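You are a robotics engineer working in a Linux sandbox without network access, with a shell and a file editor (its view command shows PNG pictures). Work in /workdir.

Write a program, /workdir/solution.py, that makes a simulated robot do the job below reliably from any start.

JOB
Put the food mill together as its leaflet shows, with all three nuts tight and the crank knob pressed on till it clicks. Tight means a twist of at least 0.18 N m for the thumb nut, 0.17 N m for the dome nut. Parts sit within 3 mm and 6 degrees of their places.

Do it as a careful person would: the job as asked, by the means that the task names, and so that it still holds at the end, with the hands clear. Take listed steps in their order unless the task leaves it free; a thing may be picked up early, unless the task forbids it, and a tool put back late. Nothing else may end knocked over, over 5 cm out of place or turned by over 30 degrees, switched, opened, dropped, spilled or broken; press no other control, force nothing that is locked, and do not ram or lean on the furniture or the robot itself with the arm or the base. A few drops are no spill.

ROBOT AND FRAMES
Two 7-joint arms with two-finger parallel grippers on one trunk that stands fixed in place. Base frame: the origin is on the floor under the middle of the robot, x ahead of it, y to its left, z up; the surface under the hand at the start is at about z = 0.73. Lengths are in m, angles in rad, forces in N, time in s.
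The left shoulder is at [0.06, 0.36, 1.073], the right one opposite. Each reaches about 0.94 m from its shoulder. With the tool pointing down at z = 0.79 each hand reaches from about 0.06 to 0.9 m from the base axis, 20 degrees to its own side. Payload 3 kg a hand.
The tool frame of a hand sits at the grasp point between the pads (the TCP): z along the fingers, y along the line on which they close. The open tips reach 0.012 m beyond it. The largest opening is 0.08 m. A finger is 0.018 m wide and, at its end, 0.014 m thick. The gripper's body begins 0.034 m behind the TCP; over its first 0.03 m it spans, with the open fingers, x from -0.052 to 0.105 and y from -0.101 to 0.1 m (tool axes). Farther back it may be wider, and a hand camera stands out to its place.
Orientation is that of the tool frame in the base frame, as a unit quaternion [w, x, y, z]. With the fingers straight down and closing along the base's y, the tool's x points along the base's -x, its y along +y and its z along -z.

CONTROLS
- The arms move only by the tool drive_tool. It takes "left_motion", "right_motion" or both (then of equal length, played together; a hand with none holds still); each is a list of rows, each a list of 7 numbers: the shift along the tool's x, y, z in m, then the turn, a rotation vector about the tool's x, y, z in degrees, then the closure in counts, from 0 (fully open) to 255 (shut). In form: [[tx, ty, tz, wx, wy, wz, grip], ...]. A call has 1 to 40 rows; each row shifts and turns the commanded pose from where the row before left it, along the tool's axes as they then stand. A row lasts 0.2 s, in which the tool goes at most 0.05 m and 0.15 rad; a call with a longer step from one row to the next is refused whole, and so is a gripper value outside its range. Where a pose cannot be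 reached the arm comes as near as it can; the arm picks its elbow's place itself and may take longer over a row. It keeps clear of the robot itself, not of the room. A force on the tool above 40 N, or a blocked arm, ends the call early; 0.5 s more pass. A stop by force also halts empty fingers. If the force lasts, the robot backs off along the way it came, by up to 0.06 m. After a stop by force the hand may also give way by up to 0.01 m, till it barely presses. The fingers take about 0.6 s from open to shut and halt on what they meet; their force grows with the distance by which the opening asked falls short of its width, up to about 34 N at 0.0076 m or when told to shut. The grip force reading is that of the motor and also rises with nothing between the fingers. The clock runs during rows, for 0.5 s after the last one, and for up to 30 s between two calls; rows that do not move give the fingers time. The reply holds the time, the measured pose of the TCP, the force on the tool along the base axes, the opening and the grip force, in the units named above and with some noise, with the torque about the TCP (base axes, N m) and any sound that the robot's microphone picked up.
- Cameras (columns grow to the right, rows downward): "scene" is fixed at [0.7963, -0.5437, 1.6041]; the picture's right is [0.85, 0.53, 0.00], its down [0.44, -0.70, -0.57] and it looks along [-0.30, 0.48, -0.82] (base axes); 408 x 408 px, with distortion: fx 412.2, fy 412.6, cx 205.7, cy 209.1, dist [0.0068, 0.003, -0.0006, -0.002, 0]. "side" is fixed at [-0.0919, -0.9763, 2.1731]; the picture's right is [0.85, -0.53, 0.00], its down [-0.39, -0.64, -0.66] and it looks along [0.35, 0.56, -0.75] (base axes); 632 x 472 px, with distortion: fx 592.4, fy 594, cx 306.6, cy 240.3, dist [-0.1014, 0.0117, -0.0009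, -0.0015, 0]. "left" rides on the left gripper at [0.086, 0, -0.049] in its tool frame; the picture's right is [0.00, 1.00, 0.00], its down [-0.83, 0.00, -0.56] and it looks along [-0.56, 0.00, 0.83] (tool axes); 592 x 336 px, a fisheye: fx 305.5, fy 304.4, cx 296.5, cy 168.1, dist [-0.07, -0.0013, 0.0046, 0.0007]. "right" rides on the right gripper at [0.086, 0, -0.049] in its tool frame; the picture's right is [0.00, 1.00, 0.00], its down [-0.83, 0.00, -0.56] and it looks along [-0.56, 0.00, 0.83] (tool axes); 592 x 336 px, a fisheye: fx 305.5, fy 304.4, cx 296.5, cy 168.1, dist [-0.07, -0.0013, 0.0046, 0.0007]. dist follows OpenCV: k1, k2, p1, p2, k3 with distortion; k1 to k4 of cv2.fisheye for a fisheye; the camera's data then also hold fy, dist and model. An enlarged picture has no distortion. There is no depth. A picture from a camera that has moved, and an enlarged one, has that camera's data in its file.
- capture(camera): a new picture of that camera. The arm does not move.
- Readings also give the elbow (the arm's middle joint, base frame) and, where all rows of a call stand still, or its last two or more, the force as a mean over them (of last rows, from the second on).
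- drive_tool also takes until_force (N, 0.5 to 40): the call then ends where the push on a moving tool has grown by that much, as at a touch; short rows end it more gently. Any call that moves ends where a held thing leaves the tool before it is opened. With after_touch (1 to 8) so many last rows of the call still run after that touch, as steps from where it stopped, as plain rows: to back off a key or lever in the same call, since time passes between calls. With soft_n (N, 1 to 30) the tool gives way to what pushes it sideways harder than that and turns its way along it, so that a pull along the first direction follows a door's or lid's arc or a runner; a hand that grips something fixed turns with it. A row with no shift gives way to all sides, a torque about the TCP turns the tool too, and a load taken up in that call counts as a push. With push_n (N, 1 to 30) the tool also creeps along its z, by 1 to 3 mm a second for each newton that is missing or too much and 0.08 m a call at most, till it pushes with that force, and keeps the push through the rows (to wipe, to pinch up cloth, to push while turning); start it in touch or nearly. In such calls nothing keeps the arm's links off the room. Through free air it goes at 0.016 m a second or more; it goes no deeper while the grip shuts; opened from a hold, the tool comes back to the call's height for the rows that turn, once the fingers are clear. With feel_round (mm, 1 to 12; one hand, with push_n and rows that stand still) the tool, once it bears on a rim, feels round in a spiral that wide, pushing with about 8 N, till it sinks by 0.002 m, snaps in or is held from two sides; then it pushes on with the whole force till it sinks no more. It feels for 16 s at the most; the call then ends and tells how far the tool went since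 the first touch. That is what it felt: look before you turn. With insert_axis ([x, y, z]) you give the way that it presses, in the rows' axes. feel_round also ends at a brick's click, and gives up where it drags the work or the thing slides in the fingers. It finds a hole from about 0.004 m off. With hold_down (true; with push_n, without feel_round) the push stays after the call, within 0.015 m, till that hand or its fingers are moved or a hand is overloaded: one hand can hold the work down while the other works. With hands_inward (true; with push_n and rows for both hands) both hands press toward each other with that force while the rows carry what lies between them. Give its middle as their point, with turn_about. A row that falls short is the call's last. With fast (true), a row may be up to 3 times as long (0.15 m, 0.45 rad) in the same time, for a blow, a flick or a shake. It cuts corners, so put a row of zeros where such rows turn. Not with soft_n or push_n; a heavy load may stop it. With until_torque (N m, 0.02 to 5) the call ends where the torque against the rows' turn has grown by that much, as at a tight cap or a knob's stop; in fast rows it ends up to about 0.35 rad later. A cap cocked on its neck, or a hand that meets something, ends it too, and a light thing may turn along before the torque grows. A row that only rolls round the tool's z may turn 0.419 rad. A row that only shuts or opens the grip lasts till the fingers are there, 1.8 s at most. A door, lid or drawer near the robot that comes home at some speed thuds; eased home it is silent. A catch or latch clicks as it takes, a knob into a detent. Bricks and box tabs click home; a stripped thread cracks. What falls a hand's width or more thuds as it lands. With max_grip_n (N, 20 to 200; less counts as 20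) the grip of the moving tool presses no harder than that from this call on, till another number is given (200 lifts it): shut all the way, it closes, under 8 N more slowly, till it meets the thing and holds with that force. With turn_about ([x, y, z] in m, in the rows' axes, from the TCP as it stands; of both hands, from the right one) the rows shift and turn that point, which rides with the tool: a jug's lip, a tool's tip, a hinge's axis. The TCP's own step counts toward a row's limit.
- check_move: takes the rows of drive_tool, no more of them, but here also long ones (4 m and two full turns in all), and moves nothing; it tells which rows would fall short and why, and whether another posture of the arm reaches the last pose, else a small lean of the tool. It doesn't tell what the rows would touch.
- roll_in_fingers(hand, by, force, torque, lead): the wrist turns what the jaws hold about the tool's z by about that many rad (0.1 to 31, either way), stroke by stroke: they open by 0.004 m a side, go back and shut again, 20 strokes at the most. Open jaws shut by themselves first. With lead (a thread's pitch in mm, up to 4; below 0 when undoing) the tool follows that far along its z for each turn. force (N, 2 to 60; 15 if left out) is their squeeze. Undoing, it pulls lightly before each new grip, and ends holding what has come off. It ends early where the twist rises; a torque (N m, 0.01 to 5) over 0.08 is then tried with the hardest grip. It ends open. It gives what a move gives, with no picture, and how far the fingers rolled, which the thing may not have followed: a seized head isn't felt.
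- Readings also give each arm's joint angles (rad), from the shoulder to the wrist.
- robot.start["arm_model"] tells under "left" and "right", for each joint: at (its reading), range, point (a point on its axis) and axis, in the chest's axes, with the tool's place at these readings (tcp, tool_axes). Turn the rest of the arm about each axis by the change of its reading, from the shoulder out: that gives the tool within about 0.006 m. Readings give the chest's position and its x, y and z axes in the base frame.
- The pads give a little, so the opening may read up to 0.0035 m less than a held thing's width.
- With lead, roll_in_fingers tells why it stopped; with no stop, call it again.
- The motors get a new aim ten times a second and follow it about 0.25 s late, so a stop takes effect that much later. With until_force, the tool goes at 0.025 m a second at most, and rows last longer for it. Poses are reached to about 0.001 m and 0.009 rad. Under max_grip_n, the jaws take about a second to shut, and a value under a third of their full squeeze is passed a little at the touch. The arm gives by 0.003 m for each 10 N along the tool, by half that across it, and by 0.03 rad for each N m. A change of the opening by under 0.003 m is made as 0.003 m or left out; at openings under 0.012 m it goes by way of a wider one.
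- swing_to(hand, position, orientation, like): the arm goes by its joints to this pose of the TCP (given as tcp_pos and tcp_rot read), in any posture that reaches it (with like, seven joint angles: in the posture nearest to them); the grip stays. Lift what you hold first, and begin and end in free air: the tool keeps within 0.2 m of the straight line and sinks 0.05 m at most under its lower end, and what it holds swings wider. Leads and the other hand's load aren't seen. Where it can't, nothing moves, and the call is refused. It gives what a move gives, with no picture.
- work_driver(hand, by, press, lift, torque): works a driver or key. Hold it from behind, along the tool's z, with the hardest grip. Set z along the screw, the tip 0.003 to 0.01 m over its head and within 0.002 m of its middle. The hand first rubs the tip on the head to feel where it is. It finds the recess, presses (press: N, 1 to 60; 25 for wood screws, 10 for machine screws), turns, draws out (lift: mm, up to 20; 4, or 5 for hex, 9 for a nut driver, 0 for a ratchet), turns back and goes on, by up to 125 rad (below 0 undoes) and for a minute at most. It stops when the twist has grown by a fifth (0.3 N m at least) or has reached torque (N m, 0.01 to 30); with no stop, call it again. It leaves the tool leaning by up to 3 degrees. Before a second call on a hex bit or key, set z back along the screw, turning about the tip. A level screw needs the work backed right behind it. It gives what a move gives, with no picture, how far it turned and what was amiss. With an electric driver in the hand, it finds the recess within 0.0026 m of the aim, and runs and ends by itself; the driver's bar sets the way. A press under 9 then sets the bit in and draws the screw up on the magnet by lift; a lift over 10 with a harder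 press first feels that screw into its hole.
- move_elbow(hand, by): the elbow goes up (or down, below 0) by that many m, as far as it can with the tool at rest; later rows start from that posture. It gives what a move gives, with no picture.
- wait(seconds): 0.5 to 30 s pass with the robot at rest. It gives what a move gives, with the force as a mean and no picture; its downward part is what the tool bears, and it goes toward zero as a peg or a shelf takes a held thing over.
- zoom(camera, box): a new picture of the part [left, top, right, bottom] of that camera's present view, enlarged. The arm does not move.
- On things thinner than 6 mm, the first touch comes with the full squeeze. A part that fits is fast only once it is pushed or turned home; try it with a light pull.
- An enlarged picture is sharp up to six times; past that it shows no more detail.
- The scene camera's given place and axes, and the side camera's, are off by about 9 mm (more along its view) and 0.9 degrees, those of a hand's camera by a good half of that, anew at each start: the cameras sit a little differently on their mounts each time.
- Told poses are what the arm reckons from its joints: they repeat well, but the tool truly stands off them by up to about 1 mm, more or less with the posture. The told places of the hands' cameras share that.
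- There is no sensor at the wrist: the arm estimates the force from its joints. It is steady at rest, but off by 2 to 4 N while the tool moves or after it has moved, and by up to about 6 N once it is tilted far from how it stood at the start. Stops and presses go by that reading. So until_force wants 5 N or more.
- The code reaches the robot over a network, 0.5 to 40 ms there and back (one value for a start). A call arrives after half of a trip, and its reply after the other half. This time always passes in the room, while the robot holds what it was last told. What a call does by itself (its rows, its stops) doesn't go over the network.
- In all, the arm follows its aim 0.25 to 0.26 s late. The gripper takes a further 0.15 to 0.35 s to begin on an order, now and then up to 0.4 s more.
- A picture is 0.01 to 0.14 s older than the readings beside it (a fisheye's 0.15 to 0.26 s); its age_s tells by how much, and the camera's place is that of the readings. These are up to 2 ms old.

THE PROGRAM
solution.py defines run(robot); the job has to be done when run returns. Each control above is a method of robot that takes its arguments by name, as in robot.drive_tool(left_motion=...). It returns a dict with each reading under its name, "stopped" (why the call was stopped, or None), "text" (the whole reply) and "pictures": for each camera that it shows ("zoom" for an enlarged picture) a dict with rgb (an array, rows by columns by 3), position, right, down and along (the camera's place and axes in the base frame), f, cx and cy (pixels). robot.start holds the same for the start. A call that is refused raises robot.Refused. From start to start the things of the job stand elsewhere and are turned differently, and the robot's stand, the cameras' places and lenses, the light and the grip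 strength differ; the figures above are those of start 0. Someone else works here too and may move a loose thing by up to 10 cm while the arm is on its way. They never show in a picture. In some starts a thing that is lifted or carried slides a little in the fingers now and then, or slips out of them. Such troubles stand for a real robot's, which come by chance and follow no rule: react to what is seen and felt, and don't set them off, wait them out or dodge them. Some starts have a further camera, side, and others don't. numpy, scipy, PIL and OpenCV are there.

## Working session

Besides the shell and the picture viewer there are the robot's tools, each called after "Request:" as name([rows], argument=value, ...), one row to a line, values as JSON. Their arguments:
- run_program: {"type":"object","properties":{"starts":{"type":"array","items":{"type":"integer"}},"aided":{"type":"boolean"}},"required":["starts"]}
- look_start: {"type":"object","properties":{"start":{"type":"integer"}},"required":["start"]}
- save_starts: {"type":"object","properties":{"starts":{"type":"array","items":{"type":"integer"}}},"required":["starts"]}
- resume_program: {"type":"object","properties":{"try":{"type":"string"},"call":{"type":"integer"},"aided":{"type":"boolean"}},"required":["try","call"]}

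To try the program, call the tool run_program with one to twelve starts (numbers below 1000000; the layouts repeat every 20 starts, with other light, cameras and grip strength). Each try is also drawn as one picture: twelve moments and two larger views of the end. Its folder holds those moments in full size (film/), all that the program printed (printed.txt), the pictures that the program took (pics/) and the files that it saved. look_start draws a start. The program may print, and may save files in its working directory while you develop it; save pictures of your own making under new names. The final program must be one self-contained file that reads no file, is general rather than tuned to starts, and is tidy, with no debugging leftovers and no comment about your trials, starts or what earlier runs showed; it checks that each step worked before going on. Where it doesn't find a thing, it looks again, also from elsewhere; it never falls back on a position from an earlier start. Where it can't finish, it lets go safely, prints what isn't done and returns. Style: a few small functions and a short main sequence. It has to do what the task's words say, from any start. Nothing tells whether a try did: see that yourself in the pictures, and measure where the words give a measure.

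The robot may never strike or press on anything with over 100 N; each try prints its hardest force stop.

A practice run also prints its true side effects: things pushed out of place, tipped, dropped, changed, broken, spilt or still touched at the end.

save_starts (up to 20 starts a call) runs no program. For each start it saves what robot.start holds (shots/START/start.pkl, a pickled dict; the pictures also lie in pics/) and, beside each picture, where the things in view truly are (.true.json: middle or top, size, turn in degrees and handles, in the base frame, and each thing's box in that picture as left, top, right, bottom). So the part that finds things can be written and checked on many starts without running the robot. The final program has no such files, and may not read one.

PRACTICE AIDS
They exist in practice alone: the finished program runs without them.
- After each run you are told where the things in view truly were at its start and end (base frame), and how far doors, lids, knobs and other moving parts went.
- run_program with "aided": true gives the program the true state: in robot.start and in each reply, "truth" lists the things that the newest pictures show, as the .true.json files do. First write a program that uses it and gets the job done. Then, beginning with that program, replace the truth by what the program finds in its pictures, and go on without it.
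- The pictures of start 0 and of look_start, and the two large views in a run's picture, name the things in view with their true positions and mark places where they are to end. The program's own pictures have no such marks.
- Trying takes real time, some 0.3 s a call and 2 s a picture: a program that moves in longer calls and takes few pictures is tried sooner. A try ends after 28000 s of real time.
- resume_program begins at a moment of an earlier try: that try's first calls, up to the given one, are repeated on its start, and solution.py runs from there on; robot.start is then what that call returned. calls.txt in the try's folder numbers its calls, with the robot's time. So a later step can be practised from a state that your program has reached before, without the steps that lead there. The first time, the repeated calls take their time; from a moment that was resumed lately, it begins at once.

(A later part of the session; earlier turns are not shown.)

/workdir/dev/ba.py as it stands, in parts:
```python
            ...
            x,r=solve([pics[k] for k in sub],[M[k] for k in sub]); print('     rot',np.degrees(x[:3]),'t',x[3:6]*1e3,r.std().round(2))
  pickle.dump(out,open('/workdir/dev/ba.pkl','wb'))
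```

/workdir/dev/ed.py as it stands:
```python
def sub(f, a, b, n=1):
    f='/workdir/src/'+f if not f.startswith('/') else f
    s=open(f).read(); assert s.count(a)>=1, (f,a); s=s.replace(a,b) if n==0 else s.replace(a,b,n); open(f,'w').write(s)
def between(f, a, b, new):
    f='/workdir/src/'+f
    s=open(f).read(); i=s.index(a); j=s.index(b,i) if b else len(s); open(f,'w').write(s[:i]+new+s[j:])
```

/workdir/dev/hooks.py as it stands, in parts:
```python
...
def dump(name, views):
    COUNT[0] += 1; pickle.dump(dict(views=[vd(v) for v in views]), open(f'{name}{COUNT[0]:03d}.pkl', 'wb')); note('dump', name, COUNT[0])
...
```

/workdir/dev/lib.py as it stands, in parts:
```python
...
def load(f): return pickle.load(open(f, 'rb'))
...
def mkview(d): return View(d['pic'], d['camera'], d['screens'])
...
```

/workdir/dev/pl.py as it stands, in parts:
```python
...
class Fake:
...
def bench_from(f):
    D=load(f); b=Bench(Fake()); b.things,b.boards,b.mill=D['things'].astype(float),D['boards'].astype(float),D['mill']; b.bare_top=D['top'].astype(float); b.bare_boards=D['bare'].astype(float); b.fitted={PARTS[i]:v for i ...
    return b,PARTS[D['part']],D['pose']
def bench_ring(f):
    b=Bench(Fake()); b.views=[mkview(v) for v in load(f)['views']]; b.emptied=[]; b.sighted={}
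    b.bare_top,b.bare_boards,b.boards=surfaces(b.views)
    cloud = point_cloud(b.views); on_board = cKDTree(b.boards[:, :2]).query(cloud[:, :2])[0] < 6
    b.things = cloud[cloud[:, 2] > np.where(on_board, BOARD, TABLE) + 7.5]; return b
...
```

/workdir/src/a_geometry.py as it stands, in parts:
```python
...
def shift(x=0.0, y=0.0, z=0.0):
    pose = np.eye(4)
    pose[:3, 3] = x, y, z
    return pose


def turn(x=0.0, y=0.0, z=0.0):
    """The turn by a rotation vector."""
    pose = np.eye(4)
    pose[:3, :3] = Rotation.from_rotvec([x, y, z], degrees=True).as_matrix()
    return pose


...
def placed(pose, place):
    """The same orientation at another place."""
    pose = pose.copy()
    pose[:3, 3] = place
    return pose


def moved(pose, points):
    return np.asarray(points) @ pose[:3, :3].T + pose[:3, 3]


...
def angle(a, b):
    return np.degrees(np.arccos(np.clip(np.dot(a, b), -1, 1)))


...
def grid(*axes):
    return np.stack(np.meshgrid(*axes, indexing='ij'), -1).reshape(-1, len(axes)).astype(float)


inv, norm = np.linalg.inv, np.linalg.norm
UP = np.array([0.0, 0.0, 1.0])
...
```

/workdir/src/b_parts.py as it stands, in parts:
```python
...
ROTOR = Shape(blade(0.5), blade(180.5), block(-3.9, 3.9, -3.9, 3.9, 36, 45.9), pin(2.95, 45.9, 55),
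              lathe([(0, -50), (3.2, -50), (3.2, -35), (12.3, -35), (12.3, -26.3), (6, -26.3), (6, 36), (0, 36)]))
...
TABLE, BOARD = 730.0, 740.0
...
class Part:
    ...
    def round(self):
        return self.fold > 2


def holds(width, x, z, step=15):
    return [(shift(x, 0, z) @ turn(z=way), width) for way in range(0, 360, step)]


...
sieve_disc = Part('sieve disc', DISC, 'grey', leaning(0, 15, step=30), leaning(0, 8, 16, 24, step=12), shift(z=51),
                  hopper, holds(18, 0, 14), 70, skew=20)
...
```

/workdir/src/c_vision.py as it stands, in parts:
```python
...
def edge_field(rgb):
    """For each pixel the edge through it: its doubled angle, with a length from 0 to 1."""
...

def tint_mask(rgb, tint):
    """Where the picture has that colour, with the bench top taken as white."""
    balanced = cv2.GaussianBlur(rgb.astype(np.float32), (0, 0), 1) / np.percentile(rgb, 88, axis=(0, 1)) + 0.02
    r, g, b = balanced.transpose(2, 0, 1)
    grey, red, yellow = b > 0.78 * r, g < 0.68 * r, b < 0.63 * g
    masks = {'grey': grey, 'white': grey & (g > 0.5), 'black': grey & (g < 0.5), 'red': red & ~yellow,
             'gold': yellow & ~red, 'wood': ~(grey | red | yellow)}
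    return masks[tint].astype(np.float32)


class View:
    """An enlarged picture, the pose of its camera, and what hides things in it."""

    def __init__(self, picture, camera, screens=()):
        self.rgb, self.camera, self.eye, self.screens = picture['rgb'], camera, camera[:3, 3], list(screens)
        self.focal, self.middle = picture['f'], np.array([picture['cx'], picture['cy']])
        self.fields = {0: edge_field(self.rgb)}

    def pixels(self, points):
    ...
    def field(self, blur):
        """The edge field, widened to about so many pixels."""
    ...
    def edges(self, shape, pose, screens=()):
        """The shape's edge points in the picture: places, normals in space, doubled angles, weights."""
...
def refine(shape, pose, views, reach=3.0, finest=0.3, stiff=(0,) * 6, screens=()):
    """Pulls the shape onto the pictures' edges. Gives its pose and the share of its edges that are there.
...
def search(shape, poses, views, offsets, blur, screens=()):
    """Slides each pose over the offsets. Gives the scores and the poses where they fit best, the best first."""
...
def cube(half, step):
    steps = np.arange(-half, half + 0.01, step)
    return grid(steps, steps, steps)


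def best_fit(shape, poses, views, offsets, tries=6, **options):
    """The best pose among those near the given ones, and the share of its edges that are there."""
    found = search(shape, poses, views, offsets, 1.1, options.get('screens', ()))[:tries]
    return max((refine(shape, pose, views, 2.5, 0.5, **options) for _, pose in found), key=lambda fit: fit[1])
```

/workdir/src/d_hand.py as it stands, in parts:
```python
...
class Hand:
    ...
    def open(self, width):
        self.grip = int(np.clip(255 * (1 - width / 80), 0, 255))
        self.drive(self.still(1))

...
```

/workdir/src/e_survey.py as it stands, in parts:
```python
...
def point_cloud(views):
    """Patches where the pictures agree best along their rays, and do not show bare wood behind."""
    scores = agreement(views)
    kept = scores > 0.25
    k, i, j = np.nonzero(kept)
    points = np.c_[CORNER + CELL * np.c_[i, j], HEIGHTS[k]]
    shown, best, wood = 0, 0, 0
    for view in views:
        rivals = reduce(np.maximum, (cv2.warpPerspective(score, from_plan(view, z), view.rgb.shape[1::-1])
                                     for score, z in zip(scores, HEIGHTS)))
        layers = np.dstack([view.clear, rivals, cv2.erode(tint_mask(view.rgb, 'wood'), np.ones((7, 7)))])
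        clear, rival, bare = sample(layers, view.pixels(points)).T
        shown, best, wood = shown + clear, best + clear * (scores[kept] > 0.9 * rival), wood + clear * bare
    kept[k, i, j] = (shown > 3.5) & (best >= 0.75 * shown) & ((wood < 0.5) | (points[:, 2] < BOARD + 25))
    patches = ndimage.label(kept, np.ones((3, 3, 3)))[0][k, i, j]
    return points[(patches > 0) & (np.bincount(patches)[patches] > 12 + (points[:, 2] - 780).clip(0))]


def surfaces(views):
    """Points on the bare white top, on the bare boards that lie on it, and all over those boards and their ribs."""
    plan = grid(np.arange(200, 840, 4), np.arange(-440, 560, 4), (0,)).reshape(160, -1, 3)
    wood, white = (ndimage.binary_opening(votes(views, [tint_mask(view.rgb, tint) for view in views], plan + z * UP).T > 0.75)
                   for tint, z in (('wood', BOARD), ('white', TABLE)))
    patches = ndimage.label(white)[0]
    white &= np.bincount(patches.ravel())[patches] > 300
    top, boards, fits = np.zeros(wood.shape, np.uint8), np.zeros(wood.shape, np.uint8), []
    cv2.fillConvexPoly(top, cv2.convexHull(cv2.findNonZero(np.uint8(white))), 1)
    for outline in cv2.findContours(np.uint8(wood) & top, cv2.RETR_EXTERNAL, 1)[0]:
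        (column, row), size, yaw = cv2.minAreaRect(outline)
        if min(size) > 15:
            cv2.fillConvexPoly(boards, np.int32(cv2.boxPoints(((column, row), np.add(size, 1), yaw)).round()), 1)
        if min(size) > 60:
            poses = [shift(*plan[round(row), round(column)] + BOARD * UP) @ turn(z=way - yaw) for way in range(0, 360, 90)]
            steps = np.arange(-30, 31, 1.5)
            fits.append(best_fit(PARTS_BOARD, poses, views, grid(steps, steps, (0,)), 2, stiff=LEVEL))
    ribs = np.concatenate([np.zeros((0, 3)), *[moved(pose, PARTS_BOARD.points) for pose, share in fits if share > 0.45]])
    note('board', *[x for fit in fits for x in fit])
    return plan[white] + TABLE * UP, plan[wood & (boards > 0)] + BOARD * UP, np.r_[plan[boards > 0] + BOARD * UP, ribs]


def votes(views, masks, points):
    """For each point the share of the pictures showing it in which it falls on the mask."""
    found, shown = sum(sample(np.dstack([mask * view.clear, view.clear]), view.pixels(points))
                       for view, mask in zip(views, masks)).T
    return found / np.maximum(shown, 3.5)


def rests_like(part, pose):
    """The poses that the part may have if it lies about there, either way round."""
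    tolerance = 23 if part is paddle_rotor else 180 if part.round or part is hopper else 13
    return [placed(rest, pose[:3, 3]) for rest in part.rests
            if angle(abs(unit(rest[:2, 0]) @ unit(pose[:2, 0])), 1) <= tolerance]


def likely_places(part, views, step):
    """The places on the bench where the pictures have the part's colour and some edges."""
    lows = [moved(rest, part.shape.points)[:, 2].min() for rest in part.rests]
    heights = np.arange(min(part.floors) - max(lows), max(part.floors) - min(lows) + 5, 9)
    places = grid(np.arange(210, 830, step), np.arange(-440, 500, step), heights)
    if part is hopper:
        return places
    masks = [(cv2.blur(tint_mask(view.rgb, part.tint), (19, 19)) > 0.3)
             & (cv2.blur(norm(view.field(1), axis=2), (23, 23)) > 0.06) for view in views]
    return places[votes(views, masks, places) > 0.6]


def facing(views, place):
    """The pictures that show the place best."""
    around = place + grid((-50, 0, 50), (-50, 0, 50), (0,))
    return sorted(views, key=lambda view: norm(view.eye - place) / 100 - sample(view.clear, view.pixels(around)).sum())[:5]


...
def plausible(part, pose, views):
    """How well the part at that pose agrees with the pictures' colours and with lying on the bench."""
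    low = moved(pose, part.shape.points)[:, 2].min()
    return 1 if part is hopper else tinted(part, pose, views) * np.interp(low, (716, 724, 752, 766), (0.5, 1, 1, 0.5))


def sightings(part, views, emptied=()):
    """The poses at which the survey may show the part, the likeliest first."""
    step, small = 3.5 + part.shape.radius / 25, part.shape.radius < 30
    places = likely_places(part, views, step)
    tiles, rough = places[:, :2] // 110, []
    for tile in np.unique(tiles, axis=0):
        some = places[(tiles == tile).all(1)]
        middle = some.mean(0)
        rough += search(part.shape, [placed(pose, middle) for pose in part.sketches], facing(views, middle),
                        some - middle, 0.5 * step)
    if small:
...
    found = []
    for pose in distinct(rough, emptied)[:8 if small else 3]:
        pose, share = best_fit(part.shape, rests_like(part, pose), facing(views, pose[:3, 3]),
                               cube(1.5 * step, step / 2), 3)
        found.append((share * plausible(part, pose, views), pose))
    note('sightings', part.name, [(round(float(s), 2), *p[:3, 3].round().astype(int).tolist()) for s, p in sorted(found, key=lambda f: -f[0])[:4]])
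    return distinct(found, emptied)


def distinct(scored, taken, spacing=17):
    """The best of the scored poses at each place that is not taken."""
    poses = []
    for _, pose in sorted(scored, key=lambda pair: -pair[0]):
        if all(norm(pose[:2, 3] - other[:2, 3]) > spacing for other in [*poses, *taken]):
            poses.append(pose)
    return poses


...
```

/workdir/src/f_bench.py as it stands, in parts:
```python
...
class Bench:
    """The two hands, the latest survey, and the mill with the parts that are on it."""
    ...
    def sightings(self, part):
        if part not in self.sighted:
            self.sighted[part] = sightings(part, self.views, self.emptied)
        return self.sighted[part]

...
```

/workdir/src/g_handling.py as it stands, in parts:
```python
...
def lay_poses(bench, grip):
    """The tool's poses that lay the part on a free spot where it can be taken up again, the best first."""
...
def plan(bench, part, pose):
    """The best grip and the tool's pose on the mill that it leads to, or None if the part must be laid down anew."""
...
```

View /workdir/v/a.png

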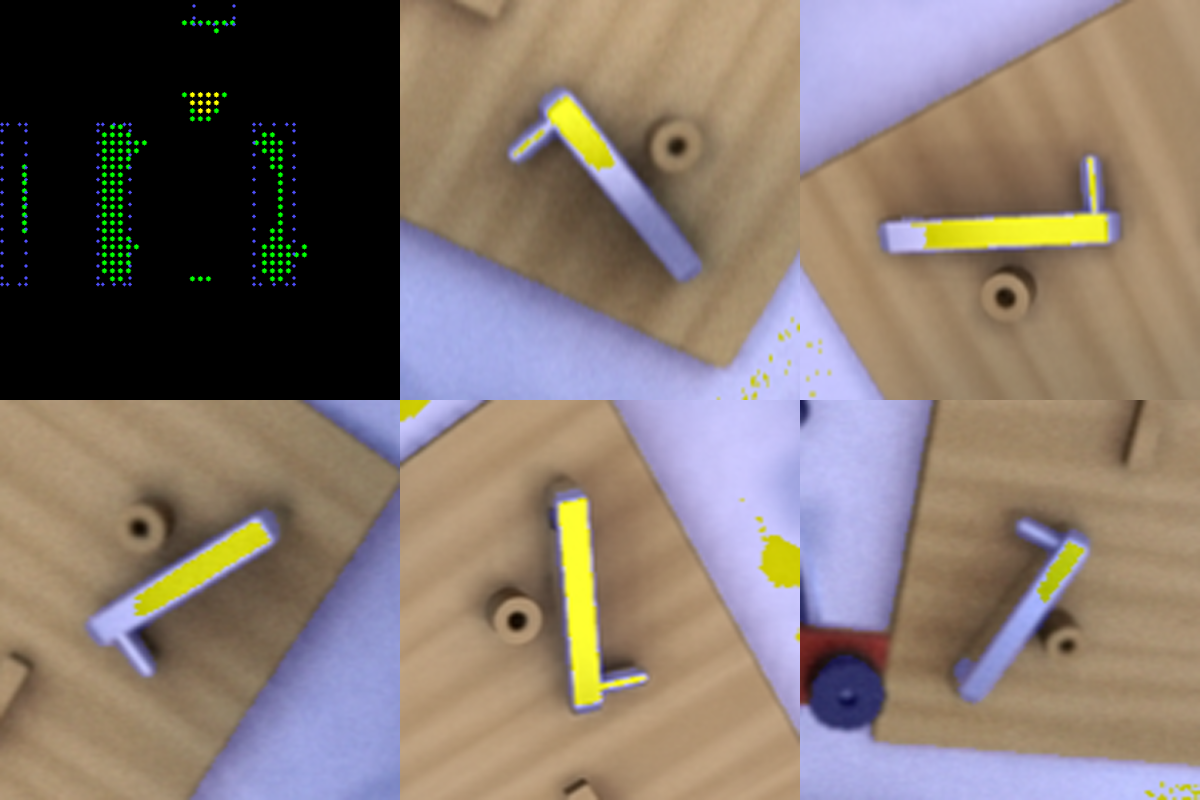

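```bash
cd /workdir && python - <<'EOF'
import sys; sys.path.insert(0,'/workdir/dev')
from ed import *
sub('e_survey.py','& ((wood < 0.5) | (points[:, 2] < BOARD + 25))','& (wood < 0.5)')
EOF
cd dev && cat >> pl.py <<'EOF'
import json,re
def layout_truth(s):
    T={}
    for f in glob.glob(f'/workdir/shots/{s%20}/pics/*.true.json'):
        J=json.load(open(f)); J=J if isinstance(J,list) else J.get('things',J)
        for t in J:
            if 'centre' in t and all(norm(np.array(t['centre'])*1000-c)>5 for c in T.get(t['name'],[])): T.setdefault(t['name'],[]).append(np.array(t['centre'])*1000)
    return T
def cached(f):
    g=f.replace('ring','cloud')
    if not os.path.exists(g):
        b=bench_ring(f); pickle.dump((b.things,b.bare_top,b.bare_boards,b.boards),open(g,'wb'))
    b=Bench(Fake()); b.views=[mkview(v) for v in load(f)['views']]; b.emptied=[]; b.sighted={}; b.things,b.bare_top,b.bare_boards,b.boards=load(g); return b
FIRST=[f'/workdir/runs/{r}/ring001.pkl' for r in '019_start16 019_start2 020_start0 020_start1 020_start10 020_start11 020_start15 020_start19 020_start6 020_start9 021_start20 021_start21 021_start24 021_start26 021_start30 021_start33 021_start35 021_start37'.split()]
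EOF
cat > t18.py <<'EOF'
from pl import *
import lib; lib.note=lambda *a:None
for f in FIRST[int(sys.argv[1])::2]:
    b=cached(f); s=int(re.search(r'start(\d+)',f)[1]); T=layout_truth(s); K=cKDTree(b.things); low=b.things[b.things[:,2]<800]
    print(s,len(low),len(np.unique(low[:,:2]//14,axis=0)),[(n[-5:],[(round(K.query(c)[0]),len(K.query_ball_point(c,18))) for c in T.get(n,[])]) for n in ('sieve disc','paddle rotor','cross bar','bearing bush','thumb nut','crank arm','dome nut','crank knob')])
EOF
export OMP_NUM_THREADS=1 OPENBLAS_NUM_THREADS=1; (python t18.py 0 > /tmp/a0 & python t18.py 1 > /tmp/a1; wait); cat /tmp/a0 /tmp/a1 | tr -d "'[]" | sed 's/, /,/g'
```

```text
16 16261 742 ( disc,(10,63)),(rotor,(30,0)),(s bar,(5,136)),( bush,(5,188)),(b nut,(8,123),(7,117)),(k arm,(7,123)),(e nut,(2,60)),( knob,(9,123))
0 17231 702 ( disc,(7,88)),(rotor,(33,0)),(s bar,(4,201)),( bush,(5,294)),(b nut,(4,163),(6,129)),(k arm,(6,218)),(e nut,(1,62)),( knob,(6,175))
10 18165 824 ( disc,(10,75)),(rotor,(26,0)),(s bar,(5,203)),( bush,(8,165)),(b nut,(9,169),(7,137)),(k arm,(11,50)),(e nut,(8,44)),( knob,(5,203))
15 16376 710 ( disc,(7,108)),(rotor,(27,0)),(s bar,(4,180)),( bush,(5,249)),(b nut,(9,21),(8,101)),(k arm,(5,54)),(e nut,(1,82)),( knob,(5,188))
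6 18103 782 ( disc,(7,112)),(rotor,(30,0)),(s bar,(2,220)),( bush,(8,210)),(b nut,(8,128),(4,179)),(k arm,(5,121)),(e nut,(8,19)),( knob,(13,105))
20 14831 610 ( disc,(7,97)),(rotor,(33,0)),(s bar,(4,191)),( bush,(5,284)),(b nut,(4,152),(6,125)),(k arm,(9,190)),(e nut,(1,35)),( knob,(5,161))
24 13295 608 ( disc,(7,52)),(rotor,(31,0)),(s bar,(5,152)),( bush,(5,235)),(b nut,(6,87),(8,64)),(k arm,(7,224)),(e nut,(1,82)),( knob,(6,114))
30 16478 748 ( disc,(7,92)),(rotor,(28,0)),(s bar,(5,217)),( bush,(5,199)),(b nut,(6,146),(7,120)),(k arm,(12,37)),(e nut,(8,34)),( knob,(5,202))
35 14690 622 ( disc,(7,89)),(rotor,(29,0)),(s bar,(6,154)),( bush,(5,277)),(b nut,(9,24),(8,97)),(k arm,(6,40)),(e nut,(1,64)),( knob,(5,206))
2 16231 709 ( disc,(7,103)),(rotor,(33,0)),(s bar,(5,164)),( bush,(5,272)),(b nut,(6,160),(8,106)),(k arm,(6,254)),(e nut,(1,67)),( knob,(12,121))
1 18814 820 ( disc,(10,66)),(rotor,(30,0)),(s bar,(4,148)),( bush,(6,26)),(b nut,(8,100),(6,111)),(k arm,(6,223)),(e nut,(1,96)),( knob,(9,117))
11 19599 820 ( disc,(7,97)),(rotor,(30,0)),(s bar,(4,233)),( bush,(8,58)),(b nut,(4,126),(8,143)),(k arm,(7,178)),(e nut,(2,133)),( knob,(13,77))
19 17313 717 ( disc,(7,100)),(rotor,(30,0)),(s bar,(5,175)),( bush,(5,270)),(b nut,(6,102),(8,69)),(k arm,(7,199)),(e nut,(6,51)),( knob,(13,106))
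9 14831 641 ( disc,(7,92)),(rotor,(30,0)),(s bar,(4,180)),( bush,(5,234)),(b nut,(5,59),(6,133)),(k arm,(6,50)),(e nut,(1,70)),( knob,(2,242))
21 19277 828 ( disc,(7,85)),(rotor,(30,0)),(s bar,(4,203)),( bush,(6,33)),(b nut,(6,91),(6,89)),(k arm,(6,161)),(e nut,(1,123)),( knob,(9,125))
26 19043 829 ( disc,(10,106)),(rotor,(30,0)),(s bar,(4,220)),( bush,(8,231)),(b nut,(8,117),(5,169)),(k arm,(3,190)),(e nut,(8,17)),( knob,(9,111))
33 14854 702 ( disc,(7,60)),(rotor,(31,0)),(s bar,(5,150)),( bush,(5,247)),(b nut,(8,80),(6,130)),(k arm,(6,176)),(e nut,(5,148)),( knob,(13,106))
37 16327 722 ( disc,(7,98)),(rotor,(29,0)),(s bar,(4,214)),( bush,(5,162)),(b nut,(8,84),(9,121)),(k arm,(6,89)),(e nut,(2,161)),( knob,(2,242))
```

```bash
cd /workdir && python - <<'EOF'
import sys; sys.path.insert(0,'/workdir/dev')
from ed import *
between('e_survey.py','def likely_places(','def facing(','''def likely_places(part, views, things, step):
    """The places on the bench where the pictures have the part's colour and some edges."""
    lows = [moved(rest, part.shape.points)[:, 2].min() for rest in part.rests]
    heights = np.arange(min(part.floors) - max(lows), max(part.floors) - min(lows) + 5, 9)
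    places = grid(np.arange(210, 830, step), np.arange(-440, 500, step), heights)
    if part is hopper:
        return places
    if not part.small:
        places = places[cKDTree(things).query(places)[0] < (45 if part is paddle_rotor else 16)]
    masks = [(cv2.blur(view.tint(part.tint), (19, 19)) > 0.3)
             & (cv2.blur(norm(view.field(1), axis=2), (23, 23)) > 0.06) for view in views]
    return places[votes(views, masks, places) > 0.6]


''')
between('e_survey.py','def sightings(','def distinct(','''def sightings(part, views, things, emptied):
    """The poses at which the survey may show the part, the likeliest first."""
    step = 3.5 + part.shape.radius / 25
    places = likely_places(part, views, things, step)
    tiles, rough = places[:, :2] // 110, []
    for tile in np.unique(tiles, axis=0):
        some = places[(tiles == tile).all(1)]
        middle = some.mean(0)
        rough += search(part.shape, [placed(sketch, middle) for sketch in part.sketches], facing(views, middle),
                        some - middle, 0.5 * step)
    if part.small:
        rough = [search(part.shape, [placed(sketch, pose[:3, 3]) for sketch in part.sketches],
                        facing(views, pose[:3, 3]), cube(4.5, 1.5), 0.8)[0] for pose in distinct(rough, emptied)[:40]]
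    elif part is not hopper:
        fits = [refine(part.shape, pose, facing(views, pose[:3, 3]), step, 0.8) for pose in distinct(rough, emptied)[:20]]
        rough = [(share * plausible(part, pose, views), pose) for pose, share in fits]
    found = []
    for pose in distinct(rough, emptied)[:8 if part.small else 3]:
        pose, share = best_fit(part.shape, [pose, *rests_like(part, pose)], facing(views, pose[:3, 3]),
                               cube(1.5 * step, step / 2), 3)
        found.append((share * plausible(part, pose, views), pose))
    note('sightings', part.name, [(round(float(s), 2), *p[:3, 3].round().astype(int).tolist()) for s, p in sorted(found, key=lambda f: -f[0])[:4]])
    return distinct(found, emptied)


''')
sub('e_survey.py',"tint_mask(view.rgb, 'wood')","view.tint('wood')")
sub('e_survey.py',"tint_mask(view.rgb, tint)","view.tint(tint)")
sub('e_survey.py',"tint_mask(view.rgb, part.tint)","view.tint(part.tint)")
between('c_vision.py','def tint_mask(','class View','''def tint_masks(rgb):
    """Where the picture has each colour, with the bench top taken as white."""
    balanced = cv2.GaussianBlur(rgb.astype(np.float32), (0, 0), 1) / np.percentile(rgb, 88, axis=(0, 1)) + 0.02
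    r, g, b = balanced.transpose(2, 0, 1)
    grey, red, yellow = b > 0.78 * r, g < 0.68 * r, b < 0.63 * g
    return {'grey': grey, 'white': grey & (g > 0.5), 'black': grey & (g < 0.5), 'red': red & ~yellow,
            'gold': yellow & ~red, 'wood': ~(grey | red | yellow)}


''')
sub('c_vision.py','''        self.fields = {0: edge_field(self.rgb)}
''','''        self.fields, self.tints = {0: edge_field(self.rgb)}, tint_masks(self.rgb)

    def tint(self, name):
        return self.tints[name].astype(np.float32)
''')
sub('b_parts.py','''        return self.fold > 2
''','''        return self.fold > 2

    @property
    def small(self):
        return self.shape.radius < 30
''')
sub('f_bench.py','sightings(part, self.views, self.emptied)','sightings(part, self.views, self.things, self.emptied)')
EOF
cd dev && cat > t19.py <<'EOF'
from pl import *
import lib; L=[]; lib.note=lambda *a:L.append(a)
def note(*a): L.append(a)
F=FIRST[:10]+FIRST[12:13]+FIRST[16:]+['/workdir/runs/021_start26/ring072.pkl','/workdir/runs/021_start20/ring085.pkl']
for f in F[int(sys.argv[1])::2]:
    b=cached(f); s=int(re.search(r'start(\d+)',f)[1]); T=layout_truth(s); out=[]
    for part in (sieve_disc,paddle_rotor,cross_bar,crank_arm) if '001' in f else (crank_arm,):
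        t=time.process_time(); S=b.sightings(part); out.append(f"{part.name[-4:]} d{norm(S[0][:3,3]-T[part.name][0]):.0f} {[x[0] for x in L[-1][2]]} {time.process_time()-t:.0f}s")
    print(s,' | '.join(out),S[0][:3,3].round() if '001' not in f else '',flush=True)
EOF
export OMP_NUM_THREADS=1 OPENBLAS_NUM_THREADS=1; (timeout 570 python t19.py 0 > /tmp/a0 2>&1 & timeout 570 python t19.py 1 > /tmp/a1 2>&1; wait); cat /tmp/a0 /tmp/a1 | grep -v ^board | cut -c1-200
```

```text
16 disc d5 [0.93, 0.55, 0.52] 8s | otor d3 [0.87, 0.37, 0.31] 67s |  bar d3 [0.91, 0.4, 0.32] 5s |  arm d6 [0.85, 0.52, 0.5] 17s 
0 disc d5 [0.95, 0.5, 0.4] 8s | otor d4 [0.86, 0.46, 0.44] 48s |  bar d2 [0.92, 0.64, 0.61] 5s |  arm d6 [0.82, 0.6, 0.5] 19s 
10 disc d6 [0.95, 0.51, 0.31] 10s | otor d3 [0.91, 0.48, 0.45] 77s |  bar d3 [0.95, 0.64, 0.64] 4s |  arm d5 [0.88, 0.48, 0.42] 14s 
15 disc d7 [0.95, 0.52, 0.35] 5s | otor d4 [0.89, 0.48, 0.44] 33s |  bar d2 [0.92, 0.71, 0.43] 3s |  arm d5 [0.9, 0.56, 0.53] 12s 
6 disc d6 [0.95, 0.52, 0.49] 5s | otor d4 [0.86, 0.46, 0.45] 38s |  bar d3 [0.87, 0.66, 0.53] 4s |  arm d347 [0.66, 0.63, 0.58] 15s 
24 disc d7 [0.93, 0.5, 0.21] 4s | otor d5 [0.85, 0.45, 0.44] 30s |  bar d2 [0.92, 0.67, 0.61] 3s |  arm d6 [0.79, 0.46, 0.46] 11s 
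37 disc d5 [0.96, 0.55, 0.47] 5s | otor d4 [0.86, 0.3, 0.24] 37s |  bar d2 [0.94, 0.65, 0.59] 4s |  arm d6 [0.84, 0.46, 0.37] 13s 
20  arm d50 [0.87, 0.6, 0.45] 10s [539.  82. 750.]
2 disc d7 [0.94, 0.51, 0.42] 8s | otor d5 [0.88, 0.43, 0.38] 68s |  bar d2 [0.9, 0.69, 0.43] 4s |  arm d5 [0.83, 0.55, 0.44] 17s 
1 disc d6 [0.95, 0.52, 0.35] 8s | otor d5 [0.89, 0.45, 0.43] 56s |  bar d1 [0.89, 0.65, 0.56] 6s |  arm d6 [0.9, 0.67, 0.4] 23s 
11 disc d5 [0.95, 0.54, 0.4] 10s | otor d3 [0.89, 0.38, 0.24] 71s |  bar d2 [0.93, 0.7, 0.57] 4s |  arm d6 [0.91, 0.61, 0.58] 15s 
19 disc d7 [0.92, 0.53, 0.41] 5s | otor d5 [0.86, 0.44, 0.44] 32s |  bar d2 [0.93, 0.7, 0.45] 3s |  arm d7 [0.81, 0.5, 0.43] 12s 
9 disc d7 [0.92, 0.53, 0.52] 4s | otor d5 [0.88, 0.28, 0.24] 31s |  bar d2 [0.95, 0.48, 0.23] 3s |  arm d7 [0.84, 0.44, 0.44] 11s 
35 disc d6 [0.95, 0.52, 0.32] 5s | otor d4 [0.89, 0.42, 0.26] 31s |  bar d2 [0.93, 0.7, 0.44] 3s |  arm d276 [0.52, 0.48, 0.46] 11s 
26  arm d290 [0.63, 0.46, 0.45] 14s [566.  59. 749.]
```

```bash
cd /workdir/dev && cat > t20.py <<'EOF'
from pl import *
for f,c in (('/workdir/runs/020_start6/ring001.pkl',(426,313,740)),('/workdir/runs/021_start35/ring001.pkl',(401,72,740)),('/workdir/runs/021_start26/ring072.pkl',(564,49,749.6))):
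    b=cached(f); part=crank_arm; step=3.5+part.shape.radius/25; V=b.views
    places=likely_places(part,V,b.things,step); print(len(places),np.sort(norm(places-c,axis=1))[:4], cKDTree(b.things).query(c)[0])
    tiles, rough = places[:, :2] // 110, []
    for t in np.unique(tiles, axis=0):
        some = places[(tiles == t).all(1)]; middle = some.mean(0)
        rough += search(part.shape, [placed(q, middle) for q in part.sketches], facing(V, middle), some - middle, 0.5 * step)
    sc={id(q):s for s,q in rough}
    for k,q in enumerate(distinct(rough,[])[:20]):
        if k<3 or norm(q[:3,3]-c)<30:
            p,s=refine(part.shape,q,facing(V,q[:3,3]),step,.8); p2,s2=best_fit(part.shape,[p,*rests_like(part,p)],facing(V,q[:3,3]),cube(1.5*step,step/2),3)
            note(k,q,round(sc[id(q)],2),'->',p[:3,3].round(),round(s,2),round(plausible(part,p,V),2),'->',p2,round(s2,2),round(plausible(part,p2,V),2))
EOF
export OMP_NUM_THREADS=1 OPENBLAS_NUM_THREADS=1; python t20.py | cut -c1-190
```

```text
18064 [3.36 3.5  4.08 4.19] 3.0
0 [ 619.71 -349.54  757.9 ]/[69.3 69.3 69.3] 0.49 -> [ 620. -350.  755.] 0.58 1.0 -> [ 620.26 -349.43  754.76]/[76.6 74.2 66.7] 0.58 1.0
1 [593.11  -9.   739.9 ]/[90.  0.  0.] 0.46 -> [595.  -9. 740.] 0.5 1.0 -> [598.82  -8.88 734.55]/[ 86.6  12.1 -12.4] 0.49 0.5
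2 [428.16 310.25 739.9 ]/[0. 0. 0.] 0.46 -> [427. 312. 741.] 0.55 1.0 -> [426.88 311.82 730.45]/[  -3.3 -178.3   -3.2] 0.83 0.5
10835 [1.32 4.17 4.91 5.99] 3.605551275463989
0 [401.55  70.81 739.9 ]/[ 0.  0. 90.] 0.51 -> [401.  72. 740.] 0.6 1.0 -> [400.7   73.39 728.94]/[ 123.  -131.2   -2.6] 0.93 0.5
1 [534.58 -56.89 739.9 ]/[90.  0.  0.] 0.47 -> [533. -56. 741.] 0.49 1.0 -> [536.51 -48.34 737.24]/[-95.1   2.1   2.5] 0.5 0.96
2 [ 715.49 -397.43  748.9 ]/[69.3 69.3 69.3] 0.47 -> [ 716. -400.  748.] 0.6 0.72 -> [ 715.76 -400.33  747.22]/[-73.8  72.3 -67.7] 0.61 0.68
15939 [2.65 2.95 5.45 5.61] 7.359347797189623
0 [358.99 320.89 739.9 ]/[90.  0.  0.] 0.48 -> [349. 320. 739.] 0.5 0.98 -> [357.41 328.53 740.33]/[ -2.7 111.1 133.1] 0.53 0.87
1 [571.82  -9.   739.9 ]/[90.  0.  0.] 0.48 -> [573.  -7. 741.] 0.52 1.0 -> [566.51  -6.49 736.54]/[80.7 -1.7  1.4] 0.53 0.93
2 [752.74 443.27 739.9 ]/[69.3 69.3 69.3] 0.46 -> [754. 444. 739.] 0.6 1.0 -> [754.55 443.56 736.37]/[56.3 55.9 78.7] 0.64 0.89
8 [566.5   60.17 748.9 ]/[ 20.5 116.4 116.4] 0.45 -> [566.  59. 749.] 0.72 0.88 -> [566.44  59.05 748.81]/[ 22.  112.1 114.5] 0.72 0.88
```

```bash
cd /workdir && python - <<'EOF'
import sys; sys.path.insert(0,'/workdir/dev')
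from ed import *
between('c_vision.py','def best_fit(',None,'''def best_fit(shape, poses, views, offsets, tries=6, **options):
    """The best pose among those near the given ones, and the share of its edges that are there."""
    def rank(pose, score):
        return moved(pose, shape.points)[:, 2].min() > TABLE - 6, score

    found = search(shape, poses, views, offsets, 1.1, options.get('screens', ()))
    starts = sorted(found, key=lambda pair: rank(pair[1], pair[0]))[-tries:]
    return max((refine(shape, pose, views, 2.5, 0.5, **options) for _, pose in starts), key=lambda fit: rank(*fit))


''')
EOF
cd dev; export OMP_NUM_THREADS=1 OPENBLAS_NUM_THREADS=1; (python t20.py | grep -E "^[0-9] " | cut -c1-190 > /tmp/a0 & cat > t16.py <<'EOF'
from pl import *
def go(run,ring,pl,pose=None):
    b=cached(f'/workdir/runs/{run}/ring{ring:03d}.pkl'); o,part,p=bench_from(f'/workdir/runs/{run}/plan{pl:03d}.pkl'); b.mill,b.fitted=o.mill,o.fitted
    if pose is not None: p=pose
    t=time.process_time(); g,goal=plan(b,part,p); print('  t',round(time.process_time()-t,1), g.tool[:3,3])
    if goal is None: T=lay_poses(b,g)[0]; note('  lay',T,T@g.held,angle(UP,(T@g.held)[:3,2]))
go('021_start26',72,68,shift(564.4,49.2,749.6)@turn(-26.5,-115,115)); go('021_start35',1,39); go('021_start26',1,68)
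b=cached('/workdir/runs/021_start26/ring072.pkl'); o,_,_=bench_from('/workdir/runs/021_start26/plan068.pkl'); b.mill=o.mill; b.fitted={hopper:np.eye(4),sieve_disc:sieve_disc.seat}
for yaw in (0,90,180,270):
    p=turn(z=yaw)@turn(y=118); p=placed(p,(400,60,740-moved(p,ROTOR.points)[:,2].min())); g,goal=plan(b,paddle_rotor,p); T=lay_poses(b,g)[0]; note('  lay',T,T@g.held,angle(UP,(T@g.held)[:3,2]))
EOF
python t16.py > /tmp/a1 2>&1; wait); cat /tmp/a0; sed 's/np.float64//g; s/array//g' /tmp/a1 | sed -E 's/([0-9]\.[0-9])[0-9]+/\1/g'
```

```text
0 [ 619.71 -349.54  757.9 ]/[69.3 69.3 69.3] 0.49 -> [ 620. -350.  755.] 0.58 1.0 -> [ 620.26 -349.43  754.76]/[76.6 74.2 66.7] 0.58 1.0
1 [593.11  -9.   739.9 ]/[90.  0.  0.] 0.46 -> [595.  -9. 740.] 0.5 1.0 -> [594.38  -8.78 739.16]/[89.2 -0.7  0.6] 0.49 1.0
2 [428.16 310.25 739.9 ]/[0. 0. 0.] 0.46 -> [427. 312. 741.] 0.55 1.0 -> [427.2  311.56 740.05]/[  1.9  -0.8 177.7] 0.83 1.0
0 [401.55  70.81 739.9 ]/[ 0.  0. 90.] 0.51 -> [401.  72. 740.] 0.6 1.0 -> [400.89  73.39 739.08]/[  0.8  -0.6 -93.7] 0.91 1.0
1 [534.58 -56.89 739.9 ]/[90.  0.  0.] 0.47 -> [533. -56. 741.] 0.49 1.0 -> [536.51 -48.34 737.24]/[-95.1   2.1   2.5] 0.5 0.96
2 [ 715.49 -397.43  748.9 ]/[69.3 69.3 69.3] 0.47 -> [ 716. -400.  748.] 0.6 0.72 -> [ 715.76 -400.33  747.22]/[-73.8  72.3 -67.7] 0.61 0.68
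0 [358.99 320.89 739.9 ]/[90.  0.  0.] 0.48 -> [349. 320. 739.] 0.5 0.98 -> [357.41 328.53 740.33]/[ -2.7 111.1 133.1] 0.53 0.87
1 [571.82  -9.   739.9 ]/[90.  0.  0.] 0.48 -> [573.  -7. 741.] 0.52 1.0 -> [566.51  -6.49 736.54]/[80.7 -1.7  1.4] 0.53 0.93
2 [752.74 443.27 739.9 ]/[69.3 69.3 69.3] 0.46 -> [754. 444. 739.] 0.6 1.0 -> [751.94 434.25 746.22]/[-57.9  71.  -61. ] 0.56 1.0
8 [566.5   60.17 748.9 ]/[ 20.5 116.4 116.4] 0.45 -> [566.  59. 749.] 0.72 0.88 -> [566.44  59.05 748.81]/[ 22.  112.1 114.5] 0.72 0.88
plan lay right 102.5 40.3 70 8 ((65.1), ([ 14.4, -17.5,   0.  ])) 0
  t 6.2 [525.9  51.3 760.3]
  lay [513.8 133.1 769.8]/[130.9 -70.   65.1] [548.1 145.0 753.0]/[  -7.    26.1 -148. ] 19.9
plan fit right 1.4 1.3 0 25.5 ((90.8), ([-1.1, -0.7,  0.  ])) 0
  t 5.7 [511.6 164.2 755.4]
plan lay right 41.6 1.6 0 8 ((27.6), ([ 0.3, -0.2 ,  0.  ])) 0
  t 11.1 [392.1 314.3 758.4]
  lay [327.3 -81.8 758.4 ]/[-127.3  127.3    0. ] [344.7 -51.7 739.9 ]/[  -0.    0. -120.] 1.2e-06
plan lay right 111.3 31.1 90 12 ((180.0), ([-0., 28.,  0.])) 0
  lay [509.0 144.3 834.2 ]/[125.  -72.1  58.3] [506.3 149.0 811.9 ]/[ 20.9  36.2 -57.5] 40.0
plan lay left 93.3 8.1 90 12 ((-90.0), ([-28.,  -0.,   0.])) 0
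  lay [481.8  170.5 833.5]/[ -33.9 -126.4  -15.8] [489.0 166.3 811.9 ]/[-51.7  13.9 142.1] 40.0
plan lay right 82.6 17.8 80 12 ((0.0), ([  0., -38.,   0.])) 0
  lay [506.0 149.5 832.6 ]/[125.  -72.1  58.3] [504.9 151.5  808.6]/[ 15.7  27.2 -58.6] 29.9
plan lay right 88.4 8.3 90 12 ((90.0), ([28.,  0.,  0.])) 0
  lay [510.5 141.8  833.5]/[125.  -72.1  58.3] [506.3 149.0 811.9 ]/[ 20.9  36.2 -57.5] 40.0
```

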